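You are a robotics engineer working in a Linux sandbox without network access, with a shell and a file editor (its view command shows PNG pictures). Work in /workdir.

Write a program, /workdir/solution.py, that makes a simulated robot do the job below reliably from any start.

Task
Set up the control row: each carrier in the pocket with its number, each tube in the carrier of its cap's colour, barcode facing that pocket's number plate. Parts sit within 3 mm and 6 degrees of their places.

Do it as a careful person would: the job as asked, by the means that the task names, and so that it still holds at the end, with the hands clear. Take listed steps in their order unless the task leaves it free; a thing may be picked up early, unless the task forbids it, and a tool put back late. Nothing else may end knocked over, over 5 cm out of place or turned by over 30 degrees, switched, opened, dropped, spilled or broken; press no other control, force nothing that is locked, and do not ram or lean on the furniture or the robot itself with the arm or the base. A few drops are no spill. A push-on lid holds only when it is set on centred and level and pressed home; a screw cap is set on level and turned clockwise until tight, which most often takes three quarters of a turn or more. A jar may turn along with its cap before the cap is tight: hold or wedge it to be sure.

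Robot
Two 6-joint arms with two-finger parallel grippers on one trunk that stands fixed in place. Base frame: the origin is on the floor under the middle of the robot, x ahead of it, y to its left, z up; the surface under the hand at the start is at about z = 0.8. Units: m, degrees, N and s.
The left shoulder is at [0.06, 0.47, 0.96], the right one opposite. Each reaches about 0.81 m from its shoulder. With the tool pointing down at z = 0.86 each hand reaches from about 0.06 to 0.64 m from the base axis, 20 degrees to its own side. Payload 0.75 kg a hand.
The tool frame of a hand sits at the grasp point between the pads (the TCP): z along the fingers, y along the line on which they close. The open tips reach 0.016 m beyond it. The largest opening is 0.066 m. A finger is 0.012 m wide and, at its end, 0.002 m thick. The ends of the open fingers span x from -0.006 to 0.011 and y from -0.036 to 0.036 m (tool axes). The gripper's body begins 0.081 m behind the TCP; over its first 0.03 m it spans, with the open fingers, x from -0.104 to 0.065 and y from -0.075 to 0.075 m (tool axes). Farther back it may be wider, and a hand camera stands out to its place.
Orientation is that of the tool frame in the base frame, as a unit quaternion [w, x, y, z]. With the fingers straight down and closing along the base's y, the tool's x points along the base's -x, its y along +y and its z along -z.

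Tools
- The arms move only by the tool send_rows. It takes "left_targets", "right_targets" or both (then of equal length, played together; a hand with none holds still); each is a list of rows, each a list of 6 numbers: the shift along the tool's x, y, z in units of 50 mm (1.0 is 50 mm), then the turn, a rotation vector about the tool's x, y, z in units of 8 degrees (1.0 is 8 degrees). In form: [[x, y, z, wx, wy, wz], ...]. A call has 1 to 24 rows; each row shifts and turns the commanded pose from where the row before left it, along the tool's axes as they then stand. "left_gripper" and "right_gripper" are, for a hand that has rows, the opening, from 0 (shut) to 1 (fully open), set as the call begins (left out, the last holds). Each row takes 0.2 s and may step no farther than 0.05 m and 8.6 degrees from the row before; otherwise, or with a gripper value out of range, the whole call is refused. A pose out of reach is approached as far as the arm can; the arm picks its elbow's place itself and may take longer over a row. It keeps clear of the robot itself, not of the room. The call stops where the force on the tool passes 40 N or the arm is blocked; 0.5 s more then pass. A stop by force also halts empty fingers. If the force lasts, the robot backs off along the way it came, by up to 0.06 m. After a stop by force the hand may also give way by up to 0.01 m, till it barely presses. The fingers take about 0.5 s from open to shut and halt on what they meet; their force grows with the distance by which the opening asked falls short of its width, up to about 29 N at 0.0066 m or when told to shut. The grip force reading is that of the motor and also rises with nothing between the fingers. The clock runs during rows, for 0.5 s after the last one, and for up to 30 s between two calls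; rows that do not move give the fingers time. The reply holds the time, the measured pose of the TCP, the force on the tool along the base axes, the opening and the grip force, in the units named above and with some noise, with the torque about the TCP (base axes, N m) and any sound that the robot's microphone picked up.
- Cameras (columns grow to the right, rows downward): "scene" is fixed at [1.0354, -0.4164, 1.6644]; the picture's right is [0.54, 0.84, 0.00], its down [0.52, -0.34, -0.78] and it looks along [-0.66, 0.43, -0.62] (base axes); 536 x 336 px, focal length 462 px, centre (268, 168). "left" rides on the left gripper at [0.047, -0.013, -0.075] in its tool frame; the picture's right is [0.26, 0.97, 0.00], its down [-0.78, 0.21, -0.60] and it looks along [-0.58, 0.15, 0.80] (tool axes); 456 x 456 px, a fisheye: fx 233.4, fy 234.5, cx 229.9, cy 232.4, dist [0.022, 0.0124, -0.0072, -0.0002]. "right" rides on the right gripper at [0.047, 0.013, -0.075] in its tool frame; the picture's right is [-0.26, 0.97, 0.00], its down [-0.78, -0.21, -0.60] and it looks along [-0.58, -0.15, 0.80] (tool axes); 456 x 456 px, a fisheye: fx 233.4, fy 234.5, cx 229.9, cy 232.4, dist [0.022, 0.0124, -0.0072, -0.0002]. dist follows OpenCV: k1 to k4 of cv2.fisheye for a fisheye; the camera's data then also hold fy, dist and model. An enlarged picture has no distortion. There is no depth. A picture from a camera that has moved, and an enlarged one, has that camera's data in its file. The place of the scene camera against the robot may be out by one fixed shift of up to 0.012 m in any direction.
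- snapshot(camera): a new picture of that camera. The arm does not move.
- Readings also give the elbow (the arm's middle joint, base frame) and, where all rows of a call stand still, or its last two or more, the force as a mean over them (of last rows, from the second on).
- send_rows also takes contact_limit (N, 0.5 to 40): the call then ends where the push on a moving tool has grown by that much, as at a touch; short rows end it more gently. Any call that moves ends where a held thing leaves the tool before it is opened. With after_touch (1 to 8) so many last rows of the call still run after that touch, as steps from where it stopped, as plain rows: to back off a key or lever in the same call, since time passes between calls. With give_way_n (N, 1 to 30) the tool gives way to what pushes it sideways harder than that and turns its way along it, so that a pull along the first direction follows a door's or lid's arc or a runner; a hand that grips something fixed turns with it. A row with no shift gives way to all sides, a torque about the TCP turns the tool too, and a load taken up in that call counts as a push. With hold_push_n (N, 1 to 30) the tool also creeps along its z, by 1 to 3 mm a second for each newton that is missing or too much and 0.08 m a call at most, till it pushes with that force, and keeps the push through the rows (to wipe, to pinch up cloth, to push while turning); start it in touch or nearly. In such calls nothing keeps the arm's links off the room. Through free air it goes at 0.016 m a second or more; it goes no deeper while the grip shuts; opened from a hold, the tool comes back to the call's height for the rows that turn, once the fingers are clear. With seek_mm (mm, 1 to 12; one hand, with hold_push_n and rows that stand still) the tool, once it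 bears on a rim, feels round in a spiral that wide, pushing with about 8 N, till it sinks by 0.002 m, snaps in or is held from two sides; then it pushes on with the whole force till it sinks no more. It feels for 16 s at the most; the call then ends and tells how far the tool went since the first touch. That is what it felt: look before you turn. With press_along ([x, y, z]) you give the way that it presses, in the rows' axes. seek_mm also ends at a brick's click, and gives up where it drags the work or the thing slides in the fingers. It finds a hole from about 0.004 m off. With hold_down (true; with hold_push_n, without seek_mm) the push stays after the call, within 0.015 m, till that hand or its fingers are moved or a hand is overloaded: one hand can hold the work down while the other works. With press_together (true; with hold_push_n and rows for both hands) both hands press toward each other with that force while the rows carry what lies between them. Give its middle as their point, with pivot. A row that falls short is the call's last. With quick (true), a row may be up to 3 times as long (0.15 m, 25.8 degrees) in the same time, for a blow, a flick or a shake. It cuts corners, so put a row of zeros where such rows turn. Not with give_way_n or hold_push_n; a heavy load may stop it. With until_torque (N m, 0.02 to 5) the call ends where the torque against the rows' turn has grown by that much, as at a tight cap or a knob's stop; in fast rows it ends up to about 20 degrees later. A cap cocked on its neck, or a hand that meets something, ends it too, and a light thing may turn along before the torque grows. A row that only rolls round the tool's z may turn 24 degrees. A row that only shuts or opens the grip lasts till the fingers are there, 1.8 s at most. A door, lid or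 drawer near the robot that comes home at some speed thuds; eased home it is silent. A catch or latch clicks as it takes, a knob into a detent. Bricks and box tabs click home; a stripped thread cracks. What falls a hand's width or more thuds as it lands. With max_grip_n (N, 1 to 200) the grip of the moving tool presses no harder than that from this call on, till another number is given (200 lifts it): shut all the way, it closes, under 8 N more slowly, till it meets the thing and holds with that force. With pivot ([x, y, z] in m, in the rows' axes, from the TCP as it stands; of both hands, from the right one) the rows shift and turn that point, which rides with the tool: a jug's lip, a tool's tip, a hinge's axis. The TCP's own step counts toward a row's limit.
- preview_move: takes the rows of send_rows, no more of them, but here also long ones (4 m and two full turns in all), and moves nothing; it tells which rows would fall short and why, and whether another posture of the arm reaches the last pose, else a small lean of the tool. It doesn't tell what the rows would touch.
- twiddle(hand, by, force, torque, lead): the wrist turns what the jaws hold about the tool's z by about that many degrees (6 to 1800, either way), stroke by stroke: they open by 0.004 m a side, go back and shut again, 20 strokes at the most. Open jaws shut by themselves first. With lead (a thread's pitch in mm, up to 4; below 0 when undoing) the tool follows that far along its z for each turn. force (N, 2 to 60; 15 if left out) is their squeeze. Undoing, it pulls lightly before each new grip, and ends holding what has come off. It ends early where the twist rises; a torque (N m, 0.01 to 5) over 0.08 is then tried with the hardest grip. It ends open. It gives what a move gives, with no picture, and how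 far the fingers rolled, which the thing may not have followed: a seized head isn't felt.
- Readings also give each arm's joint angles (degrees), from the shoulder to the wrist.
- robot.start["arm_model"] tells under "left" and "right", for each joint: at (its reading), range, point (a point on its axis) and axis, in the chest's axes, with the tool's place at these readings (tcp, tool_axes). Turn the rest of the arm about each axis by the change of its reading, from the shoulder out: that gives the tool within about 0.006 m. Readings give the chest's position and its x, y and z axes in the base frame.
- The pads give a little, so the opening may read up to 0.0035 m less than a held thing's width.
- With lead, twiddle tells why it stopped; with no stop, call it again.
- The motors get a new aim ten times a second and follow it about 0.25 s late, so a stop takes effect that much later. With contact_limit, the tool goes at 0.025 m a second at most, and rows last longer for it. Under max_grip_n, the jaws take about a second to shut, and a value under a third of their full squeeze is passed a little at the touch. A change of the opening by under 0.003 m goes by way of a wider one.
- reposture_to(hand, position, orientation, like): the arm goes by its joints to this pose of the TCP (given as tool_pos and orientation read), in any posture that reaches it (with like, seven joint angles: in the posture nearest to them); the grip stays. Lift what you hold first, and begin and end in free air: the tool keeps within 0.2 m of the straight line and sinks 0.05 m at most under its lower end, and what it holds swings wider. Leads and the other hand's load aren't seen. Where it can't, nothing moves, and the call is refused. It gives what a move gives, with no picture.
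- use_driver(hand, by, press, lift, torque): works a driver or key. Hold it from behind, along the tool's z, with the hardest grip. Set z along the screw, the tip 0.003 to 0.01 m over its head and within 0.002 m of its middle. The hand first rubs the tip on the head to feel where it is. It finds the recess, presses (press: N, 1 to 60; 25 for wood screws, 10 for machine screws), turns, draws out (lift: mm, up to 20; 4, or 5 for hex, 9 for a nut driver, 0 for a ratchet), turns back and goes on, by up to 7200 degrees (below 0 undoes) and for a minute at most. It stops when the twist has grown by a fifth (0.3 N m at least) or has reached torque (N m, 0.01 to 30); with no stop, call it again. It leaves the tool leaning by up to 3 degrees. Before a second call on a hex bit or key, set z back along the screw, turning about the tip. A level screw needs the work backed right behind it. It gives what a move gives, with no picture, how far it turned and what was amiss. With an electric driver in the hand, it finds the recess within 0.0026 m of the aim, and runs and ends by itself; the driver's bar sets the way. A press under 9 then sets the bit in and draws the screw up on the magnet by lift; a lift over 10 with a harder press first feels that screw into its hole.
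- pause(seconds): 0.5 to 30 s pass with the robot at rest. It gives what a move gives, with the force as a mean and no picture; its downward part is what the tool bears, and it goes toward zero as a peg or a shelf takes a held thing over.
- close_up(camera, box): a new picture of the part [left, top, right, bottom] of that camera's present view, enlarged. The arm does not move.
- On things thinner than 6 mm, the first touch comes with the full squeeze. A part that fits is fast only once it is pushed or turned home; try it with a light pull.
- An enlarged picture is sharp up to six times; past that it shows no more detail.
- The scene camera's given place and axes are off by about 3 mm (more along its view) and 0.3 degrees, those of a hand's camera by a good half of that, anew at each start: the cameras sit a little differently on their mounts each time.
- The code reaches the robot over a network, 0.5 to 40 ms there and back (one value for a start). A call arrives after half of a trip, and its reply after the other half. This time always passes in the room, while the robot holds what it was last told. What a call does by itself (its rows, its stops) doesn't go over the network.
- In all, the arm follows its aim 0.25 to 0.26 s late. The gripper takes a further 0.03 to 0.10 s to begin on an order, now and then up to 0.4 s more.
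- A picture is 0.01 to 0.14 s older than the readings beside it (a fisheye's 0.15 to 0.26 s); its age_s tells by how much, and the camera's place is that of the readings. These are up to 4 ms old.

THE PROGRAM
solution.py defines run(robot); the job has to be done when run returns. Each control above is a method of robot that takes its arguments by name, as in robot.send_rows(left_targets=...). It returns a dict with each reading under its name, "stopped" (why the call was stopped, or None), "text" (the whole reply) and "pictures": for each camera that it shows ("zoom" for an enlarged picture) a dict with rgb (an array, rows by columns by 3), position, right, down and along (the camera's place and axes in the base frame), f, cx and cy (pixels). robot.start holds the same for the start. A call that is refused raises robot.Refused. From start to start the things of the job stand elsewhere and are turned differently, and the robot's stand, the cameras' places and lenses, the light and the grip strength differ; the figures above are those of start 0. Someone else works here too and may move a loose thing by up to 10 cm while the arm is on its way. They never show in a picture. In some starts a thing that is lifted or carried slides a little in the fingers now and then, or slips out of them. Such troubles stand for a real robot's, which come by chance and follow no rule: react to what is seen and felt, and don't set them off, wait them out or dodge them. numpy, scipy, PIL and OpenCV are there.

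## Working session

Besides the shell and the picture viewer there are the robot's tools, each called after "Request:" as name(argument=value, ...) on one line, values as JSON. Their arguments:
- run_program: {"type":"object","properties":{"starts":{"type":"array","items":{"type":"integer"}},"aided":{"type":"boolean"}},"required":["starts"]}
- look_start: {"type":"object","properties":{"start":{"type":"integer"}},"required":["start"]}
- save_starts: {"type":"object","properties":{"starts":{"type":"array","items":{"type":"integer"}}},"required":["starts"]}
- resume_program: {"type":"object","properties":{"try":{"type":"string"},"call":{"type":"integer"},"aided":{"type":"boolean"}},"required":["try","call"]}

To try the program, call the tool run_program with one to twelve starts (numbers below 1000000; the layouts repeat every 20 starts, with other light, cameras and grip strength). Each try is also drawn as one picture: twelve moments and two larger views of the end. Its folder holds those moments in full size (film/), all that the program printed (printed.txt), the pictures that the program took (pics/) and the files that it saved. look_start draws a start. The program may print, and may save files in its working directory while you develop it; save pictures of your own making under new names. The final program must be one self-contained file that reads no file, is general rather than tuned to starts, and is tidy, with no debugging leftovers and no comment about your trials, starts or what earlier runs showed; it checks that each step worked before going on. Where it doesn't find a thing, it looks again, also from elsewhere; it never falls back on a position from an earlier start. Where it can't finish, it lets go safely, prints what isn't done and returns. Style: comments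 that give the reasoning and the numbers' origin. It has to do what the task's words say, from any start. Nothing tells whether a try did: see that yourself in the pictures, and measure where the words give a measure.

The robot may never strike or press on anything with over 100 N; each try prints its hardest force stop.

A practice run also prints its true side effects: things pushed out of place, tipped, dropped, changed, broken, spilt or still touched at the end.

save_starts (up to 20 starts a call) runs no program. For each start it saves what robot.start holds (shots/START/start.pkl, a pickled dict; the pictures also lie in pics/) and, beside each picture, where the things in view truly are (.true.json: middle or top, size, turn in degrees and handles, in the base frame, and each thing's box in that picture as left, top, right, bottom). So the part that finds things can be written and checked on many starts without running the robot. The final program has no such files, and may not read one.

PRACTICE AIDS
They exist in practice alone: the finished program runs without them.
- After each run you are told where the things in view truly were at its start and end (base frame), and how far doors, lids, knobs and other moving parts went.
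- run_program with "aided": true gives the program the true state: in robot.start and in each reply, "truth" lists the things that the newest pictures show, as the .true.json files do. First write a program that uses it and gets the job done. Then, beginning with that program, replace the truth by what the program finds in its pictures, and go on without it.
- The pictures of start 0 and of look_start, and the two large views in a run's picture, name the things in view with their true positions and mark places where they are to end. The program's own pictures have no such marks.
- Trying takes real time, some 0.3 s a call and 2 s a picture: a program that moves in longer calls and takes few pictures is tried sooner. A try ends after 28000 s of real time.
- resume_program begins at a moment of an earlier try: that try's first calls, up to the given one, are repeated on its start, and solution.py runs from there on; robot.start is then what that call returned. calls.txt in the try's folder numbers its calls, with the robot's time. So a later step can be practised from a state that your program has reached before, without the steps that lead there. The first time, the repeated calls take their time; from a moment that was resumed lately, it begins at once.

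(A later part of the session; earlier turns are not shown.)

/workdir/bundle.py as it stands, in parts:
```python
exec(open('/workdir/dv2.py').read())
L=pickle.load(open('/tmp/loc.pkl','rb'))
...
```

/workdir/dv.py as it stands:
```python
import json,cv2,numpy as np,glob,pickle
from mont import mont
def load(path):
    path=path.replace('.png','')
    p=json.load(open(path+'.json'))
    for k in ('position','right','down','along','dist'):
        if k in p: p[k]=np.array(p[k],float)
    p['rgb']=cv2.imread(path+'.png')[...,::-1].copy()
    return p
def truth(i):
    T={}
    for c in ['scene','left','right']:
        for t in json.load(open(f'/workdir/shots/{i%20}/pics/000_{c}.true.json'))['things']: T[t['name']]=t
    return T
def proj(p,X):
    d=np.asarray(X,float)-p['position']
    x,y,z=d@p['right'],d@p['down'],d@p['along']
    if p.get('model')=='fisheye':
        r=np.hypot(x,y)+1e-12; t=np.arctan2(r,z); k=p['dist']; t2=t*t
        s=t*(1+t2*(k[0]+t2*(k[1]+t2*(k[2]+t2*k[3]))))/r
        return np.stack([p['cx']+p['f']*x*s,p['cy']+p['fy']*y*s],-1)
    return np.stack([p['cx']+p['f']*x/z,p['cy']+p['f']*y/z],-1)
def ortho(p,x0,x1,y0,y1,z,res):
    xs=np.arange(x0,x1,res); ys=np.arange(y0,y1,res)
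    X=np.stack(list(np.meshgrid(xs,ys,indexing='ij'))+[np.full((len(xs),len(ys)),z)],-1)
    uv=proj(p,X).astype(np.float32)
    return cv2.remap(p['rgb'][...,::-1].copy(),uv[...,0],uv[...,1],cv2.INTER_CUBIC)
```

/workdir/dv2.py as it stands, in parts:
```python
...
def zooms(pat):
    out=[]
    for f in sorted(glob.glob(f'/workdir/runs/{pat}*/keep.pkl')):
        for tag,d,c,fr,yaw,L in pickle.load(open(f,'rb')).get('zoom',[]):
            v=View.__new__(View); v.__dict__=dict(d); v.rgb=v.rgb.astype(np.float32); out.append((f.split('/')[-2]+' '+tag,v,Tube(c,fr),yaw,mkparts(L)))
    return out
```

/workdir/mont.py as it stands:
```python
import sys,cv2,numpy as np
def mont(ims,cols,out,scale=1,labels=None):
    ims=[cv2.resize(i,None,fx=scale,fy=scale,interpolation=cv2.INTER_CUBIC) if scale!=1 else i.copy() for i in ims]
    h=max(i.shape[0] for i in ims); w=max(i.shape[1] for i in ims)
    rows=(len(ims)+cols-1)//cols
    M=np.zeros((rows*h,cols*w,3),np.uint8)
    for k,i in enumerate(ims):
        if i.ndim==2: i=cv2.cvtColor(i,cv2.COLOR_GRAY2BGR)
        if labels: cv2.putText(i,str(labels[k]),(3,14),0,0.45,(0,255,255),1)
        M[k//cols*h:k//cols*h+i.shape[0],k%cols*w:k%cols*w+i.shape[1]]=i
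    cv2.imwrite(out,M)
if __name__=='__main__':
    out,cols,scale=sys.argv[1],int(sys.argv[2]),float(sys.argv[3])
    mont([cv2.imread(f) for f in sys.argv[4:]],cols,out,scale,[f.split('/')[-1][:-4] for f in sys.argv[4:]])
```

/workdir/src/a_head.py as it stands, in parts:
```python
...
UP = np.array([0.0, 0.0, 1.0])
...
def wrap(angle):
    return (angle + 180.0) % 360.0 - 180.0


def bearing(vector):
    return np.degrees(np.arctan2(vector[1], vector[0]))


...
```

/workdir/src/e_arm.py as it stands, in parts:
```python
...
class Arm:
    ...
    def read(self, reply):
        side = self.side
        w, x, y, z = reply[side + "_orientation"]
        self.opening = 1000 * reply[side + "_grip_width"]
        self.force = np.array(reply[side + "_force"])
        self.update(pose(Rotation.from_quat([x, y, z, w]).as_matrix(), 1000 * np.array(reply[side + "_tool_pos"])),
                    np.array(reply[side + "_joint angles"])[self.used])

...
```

```bash
cd /workdir; cat src/e_arm.py src/f_station.py
```

```text
# ---------------------------------------------------------------- an arm

class Arm:
    """One arm: its kinematics, what the pictures tell about its errors, and moves that allow for friction.

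    The errors are the state of a Kalman filter: six joint offsets, which explain all but 0.5 mm and
    0.12 degrees, the base's place against the row, and a rest that fades as the hand travels.
    """
    JOINT_DOUBT = np.array([1.2, 1.0, 1.0, 3.0, 2.0, 3.0])
    BASE_DOUBT = np.array([11.0, 11.0, 3.0, 0.1, 0.1, 0.5])    # the scene camera's place may be out by 12 mm
    LOCAL_DOUBT = np.array([0.8, 0.8, 0.8, 0.18, 0.18, 0.18])
    # A joint rests this far short of its aim after a move up and after a move down its scale. The shoulder's
    # figure holds the arm's weight. They change with posture, so each move corrects them.
    LAG = np.array([[0.17, -0.1, -0.1, 0.2, 0.12, 0.1], [-0.17, -1.6, -0.75, -0.2, -0.2, -0.1]])
    JUMP = np.array([0.08, 0.15, 0.15, 0.1, 0.1, 0.1])         # scatter of a joint that breaks loose
    SUBSETS = np.array(list(itertools.product((False, True), repeat=6)))
    REACH = 596.0           # shoulder to wrist: the straight arm gives 606
    HAND = 200.0            # wrist to TCP

    def __init__(self, robot, side):
        self.robot, self.side = robot, side
        model = robot.start["arm_model"][side]
        chest = given_pose(robot.start["chest axes"], robot.start["chest position"])
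        self.used = [j for j, (low, high) in enumerate(model["range"]) if low < high]
        self.points = apply(chest, 1000 * np.array(model["point"]))[self.used]
        self.axes = unit(np.array(model["axis"])[self.used] @ chest[:3, :3].T)
        self.zero = self.joints = np.array(model["at"])[self.used]
        self.zero_pose = chest @ given_pose(model["tool_axes"], model["tcp"])
        self.base = pose(position=(0, 0, -TABLE))
        self.errors = np.zeros(18)
        self.cover = np.diag(np.r_[self.JOINT_DOUBT, self.BASE_DOUBT, self.LOCAL_DOUBT] ** 2)
        self.lag = self.LAG.copy()
        self.held = self.hold = None        # the part in the hand, and its pose in the tool frame
        self.read(robot.start)
        self.aim = self.joints.copy()
        # The camera's pose in the tool frame: as the robot has it, and as the fingers in its pictures have it.
        self.given_mount = np.linalg.inv(self.reading) @ View(robot.start["pictures"][side]).frame
        self.mount, self.mount_shifts = self.given_mount, []

    def forward(self, joints):
        """The TCP's pose in the base frame, and its change per degree of each joint."""
        frame, points, axes = np.eye(4), [], []
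        for point, axis, rotation in zip(self.points, self.axes, turn(self.axes * (joints - self.zero)[:, None])):
            points.append(apply(frame, point))
            axes.append(frame[:3, :3] @ axis)
            frame = frame @ pose(rotation, point - rotation @ point)
        frame = frame @ self.zero_pose
        return frame, np.c_[np.radians(np.cross(axes, frame[:3, 3] - np.array(points))), axes].T

    def predict(self, joints):
        """The same in the row's frame, with the errors as far as they are known."""
        frame, jacobian = self.forward(joints + self.errors[:6])
        base = motion(self.errors[6:12], np.zeros(3)) @ self.base
        return moved(base @ frame, self.errors[12:]), np.kron(np.eye(2), base[:3, :3]) @ jacobian

    @staticmethod
    def solve(model, target, joints):
        """The joint angles, near those given, at which the model gives the target; None out of reach."""
        for _ in range(40):
            frame, jacobian = model(joints)
            step = np.linalg.lstsq(jacobian, gap(frame, target), rcond=None)[0]
            joints = joints + step * min(1.0, 12.0 / (abs(step).max() + 1e-9))
            if abs(step).max() < 0.05:
                return joints
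        return None

    @property
    def tool(self):
        return self.predict(self.joints)[0]

    @property
    def shoulder(self):
        return apply(motion(self.errors[6:12], np.zeros(3)) @ self.base, self.points[1])

    def sensitivity(self):
        frame, jacobian = self.predict(self.joints)
        return np.hstack([jacobian, lever(frame[:3, 3]), np.eye(6)])

    def doubt(self):
        """Covariance of the TCP's pose."""
        sensitivity = self.sensitivity()
        return sensitivity @ self.cover @ sensitivity.T

    def learn(self, seen, seen_cover):
        """Take over a pose that was fitted to a picture with doubt() as its prior."""
        before = self.doubt()
        gain = self.cover @ self.sensitivity().T @ np.linalg.inv(before)
        for _ in range(2):
            self.errors = self.errors + gain @ gap(self.tool, seen)
        self.cover = self.cover - gain @ (before - seen_cover) @ gain.T
        self.carry_along()

    def carry_along(self):
        if self.held is not None:
            self.held.frame = self.tool @ self.hold

    def read(self, reply):
        side = self.side
        w, x, y, z = reply[side + "_orientation"]
        self.opening = 1000 * reply[side + "_grip_width"]
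        self.force = np.array(reply[side + "_force"])
        self.update(pose(Rotation.from_quat([x, y, z, w]).as_matrix(), 1000 * np.array(reply[side + "_tool_pos"])),
                    np.array(reply[side + "_joint angles"])[self.used])

    def update(self, reading, coarse):
        """Take in a reading of the TCP, which is finer than those of the joints."""
        self.reading = reading
        joints = self.solve(self.forward, reading, coarse)
        joints = coarse if joints is None else joints
        keep = min(0.95, np.exp(-np.linalg.norm(joints - self.joints) / 20))
        fade = np.r_[np.ones(12), np.full(6, keep)]
        self.errors = self.errors * fade
        self.cover = self.cover * np.outer(fade, fade) + np.diag((1 - fade ** 2) * np.r_[np.zeros(12), self.LOCAL_DOUBT ** 2])
        self.joints = joints
        self.carry_along()

    def view(self):
        """A new picture from the hand, placed by what is known so far."""
        view = View(self.robot.snapshot(camera=self.side)["pictures"][self.side], opening=self.opening)
        self.update(view.frame @ np.linalg.inv(self.given_mount), self.joints)
        if self.held is None and len(self.mount_shifts) < 3:
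            view.frame = self.given_mount
            fingers = Fingers(np.eye(4), self.opening)
            refine(view, [fingers], np.eye(6) * 1e-8, {fingers: (3, 3, 3, 0.01)}, radii=(12, 8, 4, 2, 1.5))
            note("fingers", self.side, fingers.foot, fingers.support)  #D
            if fingers.support > 0.7:
                self.mount_shifts.append(-fingers.foot)
                self.mount = pose(position=np.median(self.mount_shifts, 0)) @ self.given_mount
        view.tool, view.frame = self.tool, self.tool @ self.mount
        return view

    def send(self, aims, **options):
        """Command these joint angles one after the other, as rows of the tool."""
        rows, at = [], self.forward(self.aim)[0]
        for aim in aims:
            step = gap(at, self.forward(aim)[0])
            count = int(max(np.linalg.norm(step[:3]) / 48, np.linalg.norm(step[3:]) / 8.3)) + 1     # a row's limits
            for _ in range(count):
                rows.append([*(step[:3] @ at[:3, :3] / count / 50), *(step[3:] @ at[:3, :3] / count / 8)])
                at = moved(at, step / count)
        for first in range(0, len(rows), 24):
            chunk = np.array(rows[first:first + 24]).tolist()
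            reply = self.robot.send_rows(**{self.side + "_targets": chunk}, **options)
            self.read(reply)
            if reply["stopped"]:
                self.aim = self.joints.copy()       # a stop leaves the command where the arm is
                raise Trouble(f"the {self.side} arm was stopped: {reply['stopped']}")
        self.aim = aims[-1]

    def choose(self, change, point):
        """The least set of joints that makes this change at the point, and how far each is to go.

        A joint that sticks cannot be moved by a hair, and the first three have long levers. So small
        errors are left to the wrist, at the price of a little lean.
        """
        frame, jacobian = self.predict(self.joints + change)
        effect = np.array([1, 1, 0.7, 0.7, 0.7, 0.7])[:, None] * (lever(frame[:3, :3] @ point) @ jacobian)
        wanted, scatter = effect @ change, ((effect * self.JUMP) ** 2).sum(0)
        steps = [np.linalg.lstsq(effect * subset, wanted, rcond=None)[0] * subset for subset in self.SUBSETS]
        return min(steps, key=lambda step: ((wanted - effect @ step) ** 2).sum() + scatter @ (step != 0))

    def go(self, target, point=GRIP, pace=28.0, free=True):
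        """Move the TCP straight to the target, pace mm a row. In touch (not free) the lags aren't corrected."""
        goal = self.solve(self.predict, target, self.joints)
        if goal is None:
            raise Trouble(f"out of the {self.side} arm's reach")
        end = self.joints + self.choose(goal - self.joints, point)
        start = self.tool
        whole = gap(start, self.predict(end)[0])
        count = int(1.3 * max(np.linalg.norm(whole[:3]), 4 * np.linalg.norm(whole[3:])) / pace) + 1
        shares = np.arange(1, count + 1) / count
        shares -= 0.3 * np.sin(2 * np.pi * shares) / (2 * np.pi)       # ease in and out
        at, aim, aims, ways = self.joints, self.aim, [], np.full(6, -1)
        for share in shares:
            joints = end if share == shares[-1] else self.solve(self.predict, moved(start, whole * share), at)
            joints = at + (end - at) / 3 if joints is None else joints
            moves = abs(joints - at) > 0.03
            ways = np.where(moves, joints < at, ways)
            at = np.where(moves, joints, at)
            aim = np.where(moves, at + self.lag[ways, range(6)], aim)
            aims.append(aim)
        self.send(aims + [aim])         # a still row, as a picture shows the hand a quarter second ago
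        if free:
            # Most of a miss is sag, which is the same both ways; the shoulder's friction grows with it, too.
            share = np.where(ways == [[0], [1]], 1.0, [1, 0.4, 0.8, 1, 1, 1]) * (ways >= 0)
            self.lag = self.LAG + np.clip(self.lag - self.LAG + 0.5 * share * (end - self.joints), -1.5, 1.5)
        note("go", self.side, "by", whole, "miss", self.miss(target, point), "dq", end - self.joints, "lag", self.aim - self.joints, "F", self.force)  #D

    def miss(self, target, point=GRIP):
        """What is left to go for this point of the tool frame, and what is left to turn."""
        tool = self.tool
        return np.r_[apply(target, point) - apply(tool, point), gap(tool, target)[3:]]

    def settle(self, target, point=GRIP, within=1.0, tries=6):
        """Go to the target and correct until the point is there; tells whether it got there."""
        for _ in range(tries):
            miss = self.miss(target, point)
            if max(np.hypot(*miss[:2]), abs(miss[2]) / 2, np.linalg.norm(miss[3:]) / 2) < within:
                return True
            self.go(target, point)
        return False

    def set_jaws(self, opening):
        self.send([self.aim] * 3, **{self.side + "_gripper": float(np.clip(opening / FULL_OPENING, 0, 1))})

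    def rest_pose(self, base=None):
        """Up and out to the arm's own side, clear of the other arm and of the scene camera's view."""
        return (self.base if base is None else base) @ pose(tool_axes(0, 0), (280, np.sign(self.points[1, 1]) * 430, 1060))

    def park(self):
        """Go to rest by the joints, which also tells exactly where the command stands."""
        rest = self.rest_pose(np.eye(4))
        self.aim = self.solve(self.forward, rest, self.zero)
        like = np.zeros(7)
        like[self.used] = self.aim
        self.read(self.robot.reposture_to(hand=self.side, position=(rest[:3, 3] / 1000).tolist(), orientation=[0, 0, 1, 0],
                                          like=like.tolist()))


# ---------------------------------------------------------------- what is on the table

class Station:
    """The parts on the table as far as they have been seen, kept up to date by every picture."""

    # How far x, y, z and lean may have changed since the last picture.
    RESTING = (1.5, 1.5, 0.1, 0.1)
    IN_POCKET = (0.4, 0.4, 0.1, 0.1)
    IN_HAND = (1.5, 1.5, 2.0, 3.0)
    LET_GO = (2.5, 2.5, 3.5, 4.0)

    def __init__(self, robot):
        self.robot = robot
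        self.pockets = [Pocket(colour, pose(position=(*POCKETS[colour], 0))) for colour in COLOURS]
        self.cups, self.loose = [], []
        self.base = self.scene = None       # the base's and the scene camera's poses

    def get(self, kind, colour):
        return next((part for part in self.pockets + self.loose if type(part) is kind and part.colour == colour), None)

    def missing(self):
        wanted = [(Carrier, colour) for colour in COLOURS] + [(Tube, colour) for colour in HUES]
        return [kind(colour, None) for kind, colour in wanted if not self.get(kind, colour)]

    def locate(self, view, doubt):
        """Find the row in a view that is given in the base frame."""
        view.shift(pose(position=(0, 0, -TABLE)))
        change = find_row(view, doubt, self.pockets)
        if change is not None:
            self.base = change @ pose(position=(0, 0, -TABLE))
        return change is not None

    def watch(self, area=None):
        """Search the scene camera's picture, or its close-up of an area. Arms and posts may hide things in it."""
        view = View(self.robot.snapshot(camera="scene")["pictures"]["scene"])
        if self.scene is None:
            if not self.locate(view, np.diag([8, 8, 8, 0.3, 0.3, 0.3]) ** 2):
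                return
            self.scene = view.frame
        view.frame = self.scene
        if area is not None:
            view = view.enlarged(self.robot, "scene", np.array(list(itertools.product(*area, (0, 90))))) or view
        refine(view, self.pockets + self.loose, np.diag([0.5, 0.5, 0.5, 0.03, 0.03, 0.03]) ** 2, {}, others=self.cups)
        self.search(view)

    def look(self, arm, unsure=None):
        """Fit a picture from the hand. It corrects the arm, the part in the hand and the others that show.

        unsure is a part that has just been let go. A part that should show and does not is forgotten.
        """
        view, held = arm.view(), arm.held
        parts = self.pockets + self.loose
        before = {part: part.frame for part in parts}
        prior, doubt = view.tool, arm.doubt()
        slack = {part: self.IN_POCKET if isinstance(part.seat, Pocket) else self.RESTING for part in self.loose}
        special = held or unsure
        steady = [part for part in parts if part is not special]
        rough_align(view, steady, doubt, self.cups + [special] * bool(special))
        if held:
            held.frame = view.tool @ arm.hold
        if special:
            slack[special] = self.IN_HAND if held else self.LET_GO
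            rough_place(view, special, self.LET_GO, steady)
        cover = refine(view, parts, doubt, slack, held, self.cups, prior=prior)
        sound = sum(part.count for part in steady if part.support > 0.5) >= max(60, 0.4 * sum(part.count for part in steady))
        note("look", arm.side, "SOUND" if sound else "UNSOUND", gap(prior, view.tool), " ".join(f"{str(p)[:3]}{type(p).__name__[0]}{p.count}:{p.support:.2f}" for p in parts if p.count > 20))  #D
        keep("look", (len(self.robot.log) - 1, view.frame, view.tool, view.opening, [(type(p).__name__, p.colour, p.frame) for p in parts]))  #D
        for part in parts:
            if part.support < 0.5 or part.count < 18:
                part.frame = before[part]
        if held and held.frame is not before[held]:
            arm.hold = np.linalg.inv(view.tool) @ held.frame
        if sound:
            arm.learn(view.tool, cover)
            for part in self.loose[:]:
                if part is not special and part.count >= 30 and part.support < 0.3:
                    note("forget", part)  #D
                    self.loose.remove(part)
        self.search(view)
        return view

    def search(self, view):
        """Add the parts that are new in a fitted view, or that someone has moved."""
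        shown = [part for part in self.loose if part.support > 0.5]
        for part in shown:
            if part.colour is None:
                part.colour = band_colour(view, part, shown)
                self.add(part)
        found = spot_carriers(view, self.pockets + shown)
        if any(isinstance(part, Tube) for part in self.missing()):
            free = [cup for cup in self.cups if not any(part.seat is cup for part in self.loose)]
            found += [tube for cup in free if (tube := spot_tube(view, cup.foot, shown))]
            found += spot_rack(view, self.pockets) if len(self.cups) < len(CUPS) else []
        for part in found:
            if not any(np.linalg.norm(part.foot - other.foot) < 15 for other in self.loose):
                self.add(part)

    def add(self, part):
        """Take in a part, unless one of its kind and colour shows elsewhere."""
        note("add", part, part.foot, part.support)  #D
        twins = [other for other in self.loose if other is not part and part.colour and str(other) == str(part)]
        if any(twin.support > 0.5 for twin in twins):
            part.colour = None
            return
        self.loose = [other for other in self.loose if other is not part and other not in twins] + [part]
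        if isinstance(part, Tube):
            part.seat = next((cup for cup in self.cups if np.hypot(*(cup.foot - part.foot)[:2]) < 15), None) or Cup(part.foot)
            self.cups += [part.seat] * (part.seat not in self.cups)

    def obstacles(self, *but):
        """Everything in the way but these parts."""
        pillars = [(*(part.foot + part.axis * high)[:2], outer, part.foot[2] + high * part.axis[2])
                   for part in self.pockets + self.cups + self.loose if part not in but for _, outer, _, high in part.solids[:1]]
        deck = apply(self.base, list(itertools.product(DECK[:2], DECK[2:4], DECK[4:])))
        boxes = [*FURNITURE, (deck[:, 0].min(), deck[:, 0].max(), deck[:, 1].min(), deck[:, 1].max(), deck[0, 2])]
        return Obstacles(np.array(pillars), np.array(boxes + [(-900, 900, -900, 900, POCKET_FLOOR)]))


class Obstacles:
    """Pillars (x, y, radius, top) and boxes (from and to x, from and to y, top). None of them overhangs."""

    def __init__(self, pillars, boxes):
        self.pillars, self.boxes = pillars, boxes
        self.tops = np.r_[pillars[:, 3], boxes[:, 4]]

    def beside(self, points):
        x, y, (px, py, radius, _), (x0, x1, y0, y1, _) = points[:, :1], points[:, 1:2], self.pillars.T, self.boxes.T
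        return np.c_[np.hypot(x - px, y - py) - radius, np.maximum(np.maximum(x0 - x, x - x1), np.maximum(y0 - y, y - y1))]

    def clearance(self, points):
        return np.maximum(self.beside(points), points[:, 2:] - self.tops).min()

    def rise(self, points, margin):
        """How far the points have to be raised to be clear by margin."""
        return np.where(self.beside(points) < margin, self.tops + margin - points[:, 2:], -np.inf).max()
```

```bash
cd /workdir; cat src/g_plan.py src/h_job.py; cat devtail.py logw.py p4.py n.sh
```

```text
# ---------------------------------------------------------------- choosing how to take and set down a part

TILTS = np.array([0, 8, 16, 24, 30, 36, 42, 48])
HEADINGS = np.arange(-180, 180, 5)
TRAVEL_MARGIN = 14.0    # a long move may end 5 mm off, and bow by as much


class Transfer:
    """A way to move a part: the arm, the tool's tilt, and its headings when it takes and when it sets down."""

    def __init__(self, cost, arm, part, seat, place, tilt, first, second):
        self.cost, self.arm, self.part, self.seat, self.place = cost, arm, part, seat, place
        self.tilt, self.first, self.second = tilt, first, second


def grip_pose(point, heading, tilt):
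    axes = tool_axes(heading, tilt)
    return pose(axes, point - axes @ GRIP)


def approach_opening(part):
    return part.WIDTH + 14      # room for 2 mm of error, four times over on the far side


def pose_costs(arm, point, opening, obstacles):
    """What speaks against gripping at this point, for each tilt and heading; infinite if it can't be done."""
    costs = np.full((len(TILTS), len(HEADINGS)), np.inf)
    hand, shoulder = hand_points(opening, arm.mount[:3, 3]), arm.shoulder
    outward = bearing(point - shoulder)
    for (i, tilt), (j, heading) in itertools.product(enumerate(TILTS), enumerate(HEADINGS)):
        sideways = abs(wrap(heading - outward))
        if sideways > 110:                  # the wrist's joints have their ends not far beyond
            continue
        tool = grip_pose(point, heading, tilt)
        wrist = tool[:3, 3] - arm.HAND * tool[:3, 2] - shoulder
        stretch = np.hypot(np.hypot(*wrist[:2]), abs(wrist[2] + 35) + 35)       # also 70 mm higher, on the way in
        if stretch < arm.REACH and (room := obstacles.clearance(apply(tool, hand))) > 3.5:
            # A nearly straight arm moves coarsely, and a slight tilt lets the camera see under the part.
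            costs[i, j] = (((tilt - 12) / 22) ** 2 + (sideways / 80) ** 2 + (max(stretch - 555, 0) / 28) ** 2
                           + (max(14 - room, 0) / 5) ** 2)
    return costs


def plan_transfer(station, arms, part, seat, place=None, swivel=None):
    """The best way to bring a part into a seat or to a place on the table, turned by swivel if that is given."""
    place = seat.foot + seat.FLOOR * UP if seat else place
    obstacles, best = station.obstacles(part), None
    for arm in arms:
        first = pose_costs(arm, part.grip_point, approach_opening(part), obstacles)
        if np.isinf(first).all():
            continue
        second = pose_costs(arm, place + part.GRIP_HEIGHT * UP, part.WIDTH + 10, obstacles)
        costs = first[:, :, None] + second[:, None, :]
        change = HEADINGS - HEADINGS[:, None]
        if swivel is None:
            costs += (change / 150) ** 2
        else:
            # What is left of the turn takes another transfer. The barcode should face the camera on the way in.
            left = abs(change - swivel)
            costs += np.where(left <= 2.5, 0, 12 + left / 8) + (HEADINGS / 55) ** 4
        i, j, k = np.unravel_index(costs.argmin(), costs.shape)
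        if costs[i, j, k] < (best.cost if best else np.inf):
            best = Transfer(costs[i, j, k], arm, part, seat, place, TILTS[i], HEADINGS[j], HEADINGS[k])
    return best


def free_places(station, part):
    """Places on the bare table in front of the row, the roomiest first."""
    places = np.array(list(itertools.product(range(-185, -84, 20), range(-240, 221, 20), [0.0])))
    others = [other.foot[:2] for other in station.cups + station.loose if other is not part]
    room = np.linalg.norm(places[:, None, :2] - np.array(others), axis=2).min(1)
    return places[room > 58][np.argsort(-np.minimum(room, 90)[room > 58], kind="stable")]


def plan_relay(station, arms, carrier, seat):
    """For a carrier that no one arm can bring all the way: the first leg, to where the other arm can take it."""
    shoulders = np.array([arm.shoulder for arm in arms])
    places = sorted(free_places(station, carrier), key=lambda place: np.linalg.norm(shoulders - place, axis=1).max())
    best = None
    for place in places[:4]:
        first = plan_transfer(station, arms, carrier, None, place)
        frame, carrier.frame = carrier.frame, pose(position=place)
        second = plan_transfer(station, arms, carrier, seat) if first else None
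        carrier.frame = frame
        if second and np.hypot(*(place - carrier.foot)[:2]) > 25:
            first.cost += second.cost + 5
            best = first if best is None or first.cost < best.cost else best
    return best


# ---------------------------------------------------------------- the job

class Job:
    def __init__(self, robot):
        self.station = Station(robot)
        self.arms = [Arm(robot, side) for side in ("left", "right")]
        self.busy = None        # the arm that is out over the table

    # ------------------------------------------------------------ getting about

    def use(self, arm):
        """Make way for this arm, or for none."""
        if self.busy not in (None, arm):
            self.leave(self.busy)
        self.busy = arm

    def leave(self, arm):
        self.travel(arm, arm.rest_pose())

    def load_points(self, arm):
        points = hand_points(arm.opening, arm.mount[:3, 3])
        if arm.held:
            _, radius, _, _ = arm.held.solids[-1]
            points = np.vstack([points, apply(arm.hold, box_points((-radius, -radius, 0), (radius, radius, 20), 20.0))])
        return points

    def travel(self, arm, target):
        """Up as far as need be, across, and down to the target."""
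        start, points, obstacles = arm.tool, self.load_points(arm), self.station.obstacles(arm.held)
        whole = gap(start, target)
        path = [moved(start, whole * share) for share in np.linspace(0, 1, int(np.linalg.norm(whole[:3]) / 15) + 6)]
        rises = np.array([obstacles.rise(apply(tool, points), TRAVEL_MARGIN) for tool in path])
        level = max(tool[2, 3] + rise for tool, rise in zip(path, rises))
        note("travel", arm.side, start[:3, 3], target[:3, 3], rises.max(), level)  #D
        if level > 300:
            raise Trouble("the frame's post is in the way")
        if rises.max() > 2:
            for tool in (start, target):
                if level > tool[2, 3] + 2:
                    arm.go(raised(tool, level - tool[2, 3]))
        arm.go(target)

    def survey(self, arm, place, sideways=0):
        """Look down on a place from high enough to see a hand's breadth round it."""
        self.use(arm)
        offset = np.array([*place, 170.0]) - arm.shoulder
        offset[:2] *= min(1.0, 520 / np.hypot(*offset[:2]))
        self.travel(arm, pose(tool_axes(bearing(offset) * 0.6 + sideways, 10), arm.shoulder + offset))
        self.station.look(arm)

    # ------------------------------------------------------------ one transfer

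    def sight(self, arm, part):
        """Look, and make sure that the part is where the hand is about to take it."""
        expected = part.foot
        self.station.look(arm)
        if part not in self.station.loose or part.support < 0.5 or np.linalg.norm(part.foot - expected) > 8:
            raise Trouble(f"the {part} is not where it was")
        check(self.station, part)  #D

    def take(self, plan):
        arm, part = plan.arm, plan.part

        def grip(height=0.0):
            return raised(grip_pose(part.grip_point, plan.first, plan.tilt), height)

        over = part.HEIGHT - part.GRIP_HEIGHT + 10      # the fingertips pass the part's top here
        arm.set_jaws(approach_opening(part))
        self.travel(arm, grip(over + 22))
        self.sight(arm, part)
        arm.go(grip(over + 6))
        arm.settle(grip(over + 6), within=2.0)
        self.sight(arm, part)
        arm.go(grip(4), pace=10)
        self.sight(arm, part)
        if not arm.settle(grip(), within=1.0) and np.linalg.norm(arm.miss(grip())[:3]) > 3.5:
            raise Trouble(f"the hand does not get round the {part}")
        arm.set_jaws(0)
        note("SHUT", part, arm.opening, arm.miss(grip()))  #D
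        if not part.WIDTH - 4.5 < arm.opening < part.WIDTH + 1.5:
            raise Trouble(f"the fingers did not close on the {part}")
        arm.held, arm.hold = part, np.linalg.inv(arm.tool) @ part.frame
        seat, part.seat = part.seat, None
        arm.go(raised(arm.tool, seat.RIM - seat.FLOOR + 12 if seat else 14), pace=10)
        self.check_hold(arm)

    def check_hold(self, arm):
        self.station.look(arm)
        part = arm.held
        note("HOLD", part, arm.opening, apply(np.linalg.inv(arm.tool), part.grip_point) - GRIP, part.axis, part.support)  #D
        check(self.station, part)  #D
        if arm.opening < part.WIDTH - 4.5:
            arm.held = None
            self.station.loose.remove(part)
            raise Trouble(f"the {part} slipped out of the fingers")

    def set_down(self, plan):
        arm, part, seat = plan.arm, plan.part, plan.seat
        depth = seat.RIM - seat.FLOOR if seat else 0.0

        def tool_at(height):
            """The tool's pose for the part upright and that far over its place."""
            upright = turn(np.degrees(np.cross(part.axis, UP)))
            tool = upright @ arm.tool[:3, :3]
            rotation = turn(UP * wrap(plan.second + 90 - bearing(tool[:, 1]))) @ tool
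            place = seat.foot + seat.FLOOR * UP if seat else plan.place
            return pose(rotation, place + height * UP - rotation @ arm.hold[:3, 3])

        self.travel(arm, tool_at(depth + TRAVEL_MARGIN + 2))
        self.check_hold(arm)
        for _ in range(4):
            arm.go(tool_at(depth + 5), arm.hold[:3, 3], pace=10)
            self.check_hold(arm)
            arm.settle(tool_at(depth + 3), arm.hold[:3, 3], within=0.8)
            for _ in range(int(depth / 4) + 5):
                height = arm.miss(tool_at(0), arm.hold[:3, 3])[2] * -1
                arm.go(tool_at(max(height - 6, -4)), arm.hold[:3, 3], pace=6, free=False)
                now = -arm.miss(tool_at(0), arm.hold[:3, 3])[2]
                note("down", now)  #D
                if now > height - 1.0:
                    break
            self.check_hold(arm)
            now = -arm.miss(tool_at(0), arm.hold[:3, 3])[2]
            note("DOWN", now)  #D
            if now < 2.0:
                break
        arm.held = None
        arm.set_jaws(part.WIDTH + 9)
        part.seat = seat
        arm.go(raised(arm.tool, part.HEIGHT - part.GRIP_HEIGHT + 24), pace=10)
        self.station.look(arm, unsure=part)
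        place = seat.foot + seat.FLOOR * UP if seat else plan.place
        note("PLACED", part, part.foot - place, part.lean, part.support)  #D
        check(self.station, part)  #D
        part.frame = pose(position=(*part.foot[:2], place[2]))

    # ------------------------------------------------------------ the whole

    def prepare(self):
        station = self.station
        for arm in self.arms:
            arm.park()
        station.watch([(-230, 70), (-250, 0)])
        station.watch([(-230, 70), (0, 270)])
        for arm in self.arms:
            arm.base = station.base
        for arm, side in zip(self.arms[::-1], (-1, 1)):
            self.survey(arm, (-60, 110 * side))
            self.survey(arm, (-100, 30 * side), -25 * side)

    def run(self):
        station = self.station
        self.prepare()
        for _ in range(12):
            plans = []
            for carrier in station.loose:
                if isinstance(carrier, Carrier) and carrier.colour and carrier.seat is None:
                    pocket = station.get(Pocket, carrier.colour)
                    plan = plan_transfer(station, self.arms, carrier, pocket)
                    plan = plan if plan and plan.cost < 8 else min(filter(None, [plan, plan_relay(station, self.arms, carrier, pocket)]), key=lambda p: p.cost, default=None)
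                    plans += [plan] if plan else []
            if not plans:
                break
            self.carry_out(min(plans, key=lambda plan: plan.cost + 2 * (plan.arm is not self.busy)))
        for colour in HUES:
            tube = station.get(Tube, colour)
            plan = plan_transfer(station, self.arms, tube, station.get(Carrier, colour), swivel=wrap(180 - {"red": -130, "yellow": 145, "green": -170, "blue": 115}[colour]))
            self.carry_out(plan)
        self.use(None)

    def carry_out(self, plan):
        note("PLAN", plan.part, plan.arm.side, plan.seat, plan.place, "cost", plan.cost, "tilt", plan.tilt, plan.first, plan.second)  #D
        self.use(plan.arm)
        try:
            self.take(plan)
            self.set_down(plan)
        except Trouble as trouble:
            print(trouble)
            note("TROUBLE", trouble)  #D
            plan.arm.go(raised(plan.arm.tool, 40))


def run(robot):
    Job(robot).run()
np.set_printoptions(precision=1,suppress=True,linewidth=250,floatmode='fixed')
_notes=[];_robot=[None]
def note(*a):
    n=len(_robot[0].log)-1 if _robot[0] else 0
    _notes.append(f'{n} '+' '.join(f'{x:.2f}' if isinstance(x,float) else (np.array2string(x,precision=2) if isinstance(x,np.ndarray) and x.dtype.kind=='f' and abs(x).max(initial=0)<2 else str(x)) for x in a))
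_keep={}
def keep(k,v): _keep.setdefault(k,[]).append(v)
_real=globals().get('run')
def run(robot):
    import pickle,traceback
    r=Logged(robot); _robot[0]=r; _notes.clear(); _keep.clear()
    try: (globals().get('probe') or _real)(r)
    except Exception: print(traceback.format_exc()[-900:])
    finally:
        r.save(); open('notes.txt','w').write('\n'.join(_notes)+'\n'); pickle.dump(_keep,open('keep.pkl','wb'))

_org=[None]
def check(station,part):
    L=_robot[0].log
    if 'truth' not in L[0][2]: return
    T={t['name']:t for t in L[0][2]['truth']}
    o=np.array(T['red capped control tube']['centre'])*1000+[150,98,0]; o[2]=800
    name=part.colour+(' banded carrier' if isinstance(part,Carrier) else ' capped control tube')
    for t in L[-1][2].get('truth',[]):
        if t['name']==name:
            c=np.array(t['centre'])*1000-o; m=part.foot+part.axis*part.HEIGHT/2
            note('   truth',part,'at',c,'est-true',m-c,'tilt',t['tilt'],'est',part.lean,'yaw',t['yaw'],'label',wrap(t['yaw']-90.),'est',bearing(part.frame[:3,0]))
class Logged:
    def __init__(s,robot):
        s._r=robot; s.start=robot.start; s.Refused=robot.Refused; s.log=[('start',{},s._slim(robot.start))]
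    def _slim(s,r): return {k:v for k,v in r.items() if k not in('pictures','text')}
    def __getattr__(s,n):
        f=getattr(s._r,n)
        def g(**kw):
            try: r=f(**kw)
            except s.Refused as e:
                s.log.append((n,kw,{'refused':str(e)})); raise
            s.log.append((n,kw,s._slim(r))); return r
        return g
    def save(s):
        import pickle; pickle.dump(s.log,open('log.pkl','wb'))
def zoom(job,arm,view,tube,tag):
    z=view.enlarged(job.station.robot,arm.side,apply(tube.frame,list(itertools.product((-10,10),(-10,10),(20,82)))))
    if z is None: return
    yaw=[t['yaw'] for t in _robot[0].log[-2][2].get('truth',[])+_robot[0].log[-1][2].get('truth',[]) if t['name']==tube.colour+' capped control tube']
    d=dict(z.__dict__); d['rgb']=d['rgb'].astype(np.uint8)
    keep('zoom',(tag,d,tube.colour,tube.frame,yaw[-1] if yaw else None,[(type(p).__name__,p.colour,p.frame) for p in job.station.loose+job.station.cups if p is not tube]))
def probe(robot):
    job=Job(robot); job.prepare(); st=job.station; rs=np.random.default_rng(int(robot.start['left_tool_pos'][0]*1e4))
    for arm in job.arms:
        job.use(arm); arm.set_jaws(30)
        for k in range(9):
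            tube=st.get(Tube,list(HUES)[k%4]); C=pose_costs(arm,tube.grip_point+20*UP,30,st.obstacles(tube))
            ok=np.argwhere(C<7)
            if not len(ok): continue
            i,j=ok[rs.integers(len(ok))]
            job.travel(arm,raised(grip_pose(tube.grip_point,HEADINGS[j],TILTS[i]),rs.choice([23,39])))
            v=st.look(arm); zoom(job,arm,v,tube,'hover')
            other=st.get(Tube,list(HUES)[(k+2)%4])
            if other and other.support>.5 and other.count>20: zoom(job,arm,v,other,'side')
    job.use(None)
#!/bin/bash
# n.sh RUN [grep pattern] [from call] [to call]
d=$(ls -d /workdir/runs/*$1* | tail -1); cat $d/printed.txt | tail -15
grep -E "${2:-.}" $d/notes.txt | awk -v a=${3:-0} -v b=${4:-99999} '$1>=a && $1<=b' | sed 's/  */ /g; s/\[ /[/g' | cut -c1-${W:-190}
```

```bash
cd /workdir; cat dv2.py; ls runs runs/* | head -60; ls v | head -50
```

```text
import glob,json,pickle,sys,time
for f in sorted(glob.glob('/workdir/src/[a-y]_*.py')): exec(compile(open(f).read(),f,'exec'))
from dv import load,truth
from mont import mont
np.set_printoptions(precision=2,suppress=True,linewidth=170)
def read_tool(r,h):
    q=r[h+'_orientation']; return pose(Rotation.from_quat([*q[1:],q[0]]).as_matrix(),1000*np.array(r[h+'_tool_pos']))
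def origin(T):
    o=np.array(T['red capped control tube']['centre'])*1000+[150,98,0]; o[2]=800; return o
def true_parts(T):
    o=origin(T)
    P=[Pocket(c,pose(position=[*POCKETS[c],0])) for c in COLOURS]
    for n,t in T.items():
        c=np.array(t['centre'])*1000-o
        if 'banded' in n: P.append(Carrier(n.split()[0],pose(position=c-[0,0,23])))
        if 'control' in n: P.append(Tube(n.split()[0],pose(position=c-[0,0,40])))
    return P
NOTES=[]
def note(*a): NOTES.append(a)
def keep(*a): pass
def shots(run):
    log=pickle.load(open(run+'/log.pkl','rb')); last=log[0][2]; out=[]
    fs=sorted((f for f in glob.glob(run+'/pics/*.png') if '/000_' not in f),key=lambda f:int(f.split('/')[-1].split('_')[0]))
    for i,(n,kw,r) in enumerate(log):
        if 'left_tool_pos' in r: last=r
        if n in('snapshot','close_up') and 'refused' not in r:
            out.append((i,kw['camera'],fs[len(out)],last))
    return out
def mkview(h,f,r):
    return View(load(f),read_tool(r,h),r[h+'_grip_width']*1000) if h!='scene' else View(load(f))
def draw(view,parts,scale=2,fingers=False,others=()):
    im=cv2.resize(np.clip(view.rgb[...,::-1],0,255).astype(np.uint8),None,fx=scale,fy=scale,interpolation=cv2.INTER_CUBIC)
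    px=lambda u: tuple((((u+.5)*scale-.5)*16).astype(int))
    if parts:
        o=Outline(view,parts,others)
        if len(o.points):
            off,st=o.search(1.5)
            for u,a,s in zip(o.pixels,off,st): cv2.circle(im,px(u),int(12+3*scale),(0,255,0) if abs(a)<.9 and s>8 else (0,128,255),-1,cv2.LINE_AA,4)
    if fingers:
        for side in(-1,1):
            c=apply(view.tool,finger_corners(view.opening,side)).reshape(-1,4,3)
            for k in range(4):
                for a,b in zip(c[:,k],c[1:,k]):
                    for u in view.project(np.linspace(a,b,25)): cv2.circle(im,px(u),14,(255,255,0),-1,cv2.LINE_AA,4)
    return im
def chain0(m,q):
    T=np.eye(4); P=[];A=[]
    for j in (0,1,3,4,5,6):
        p=np.array(m['point'][j])*1000+[0,0,960]; a=unit(np.array(m['axis'][j])); P.append(apply(T,p)); A.append(T[:3,:3]@a)
        T=T@motion(np.r_[0,0,0,a*(q[j]-m['at'][j])],p)
    tcp=T@pose(np.array(m['tool_axes']).T,np.array(m['tcp'])*1000+[0,0,960]); P=np.array(P);A=np.array(A)
    return tcp,np.c_[np.radians(np.cross(A,tcp[:3,3]-P)),A].T,P,A
def plot(series,title='',w=520,h=330):
    im=np.full((h,w,3),255,np.uint8); A=np.vstack([np.c_[s[0],s[1]] for s in series]); lo,hi=A.min(0),A.max(0)+1e-9
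    f=lambda x,y:(int(45+(x-lo[0])/(hi[0]-lo[0])*(w-55)),int(h-20-(y-lo[1])/(hi[1]-lo[1])*(h-40)))
    for ax in(0,1):
        st=10**np.floor(np.log10((hi[ax]-lo[ax])/4)); st*=5 if (hi[ax]-lo[ax])/st>20 else 2 if (hi[ax]-lo[ax])/st>10 else 1
        for t in np.arange(np.ceil(lo[ax]/st)*st,hi[ax],st):
            a,b=(f(t,lo[1]),f(t,hi[1])) if ax==0 else (f(lo[0],t),f(hi[0],t)); cv2.line(im,a,b,(225,225,225)); cv2.putText(im,f'{t:.3g}' if abs(t)>1e-9 else '0',(a[0]-8,h-5) if ax==0 else (2,a[1]+4),0,.35,(0,0,0))
    for s,c in zip(series,[(0,0,255),(0,160,0),(255,0,0),(0,170,220),(200,0,200),(90,90,90)]*9):
        p=[f(x,y) for x,y in zip(s[0],s[1])]
        for a in p: cv2.circle(im,a,2,c,-1)
        if len(s)<3:
            for a,b in zip(p,p[1:]): cv2.line(im,a,b,c,1,cv2.LINE_AA)
    cv2.putText(im,title,(50,13),0,.45,(0,0,0)); return im
def mkparts(L):
    out=[]
    for k,c,f in L:
        p=Cup(f[:3,3]) if k=='Cup' else globals()[k](c,f); out.append(p)
    return out
def zooms(pat):
    out=[]
    for f in sorted(glob.glob(f'/workdir/runs/{pat}*/keep.pkl')):
        for tag,d,c,fr,yaw,L in pickle.load(open(f,'rb')).get('zoom',[]):
            v=View.__new__(View); v.__dict__=dict(d); v.rgb=v.rgb.astype(np.float32); out.append((f.split('/')[-2]+' '+tag,v,Tube(c,fr),yaw,mkparts(L)))
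    return out
runs:
002_start1
003_start4
004_start13
004_start2
004_start5
004_start9
005_start4
006_start11
006_start6
006_start9
007_start2
008_start2
009_start2
010_start0
010_start10
010_start14
010_start17
010_start3
010_start7
011_start0
012_start1
012_start13
012_start7

runs/002_start1:
pics

runs/003_start4:
calls.txt
film.png
printed.txt
solution.py

runs/004_start13:
calls.txt
film.png
printed.txt
solution.py

runs/004_start2:
calls.txt
film.png
printed.txt
solution.py

runs/004_start5:
calls.txt
film.png
printed.txt
solution.py

runs/004_start9:
calls.txt
film.png
printed.txt
solution.py

runs/005_start4:
calls.txt
a.png
b.png
h0.png
sc0.png
sc1.png
```

View /workdir/start0/pics/000_scene.png

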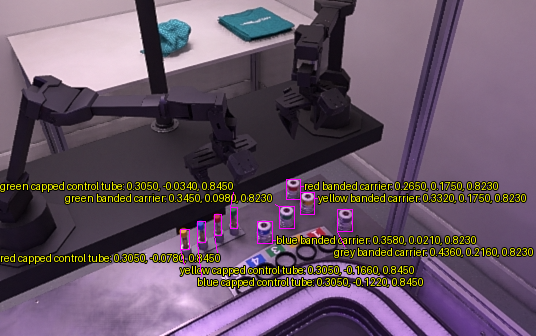

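```bash
cd /workdir; cat > t_z.py <<'E'
exec(open('/workdir/dv2.py').read())
Z=zooms('012')
print(len(Z))
ims=[]
for tag,v,t,yaw,others in Z[:40]:
    im=cv2.resize(v.rgb[...,::-1].astype(np.uint8),None,fx=1,fy=1)
    h,w=im.shape[:2]; s=300/max(h,w); im=cv2.resize(im,None,fx=s,fy=s,interpolation=cv2.INTER_AREA)
    c=np.zeros((300,300,3),np.uint8); c[:im.shape[0],:im.shape[1]]=im
    e=v.eye-t.foot-45*UP
    cv2.putText(c,f"{t.colour} rel {wrap(yaw-90-bearing(e)):.0f} el {np.degrees(np.arctan2(e[2],np.hypot(*e[:2]))):.0f}",(3,14),0,.5,(255,255,0))
    ims.append(c)
G=np.vstack([np.hstack(ims[i:i+6]) for i in range(0,24,6)])
cv2.imwrite('v/z1.png',G)
print([v.size for _,v,*_ in Z[:10]])
E
python3 t_z.py
```

```text
91
[array([456, 456]), array([456, 456]), array([456, 456]), array([456, 456]), array([456, 456]), array([456, 456]), array([456, 456]), array([456, 456]), array([456, 456]), array([456, 456])]
```

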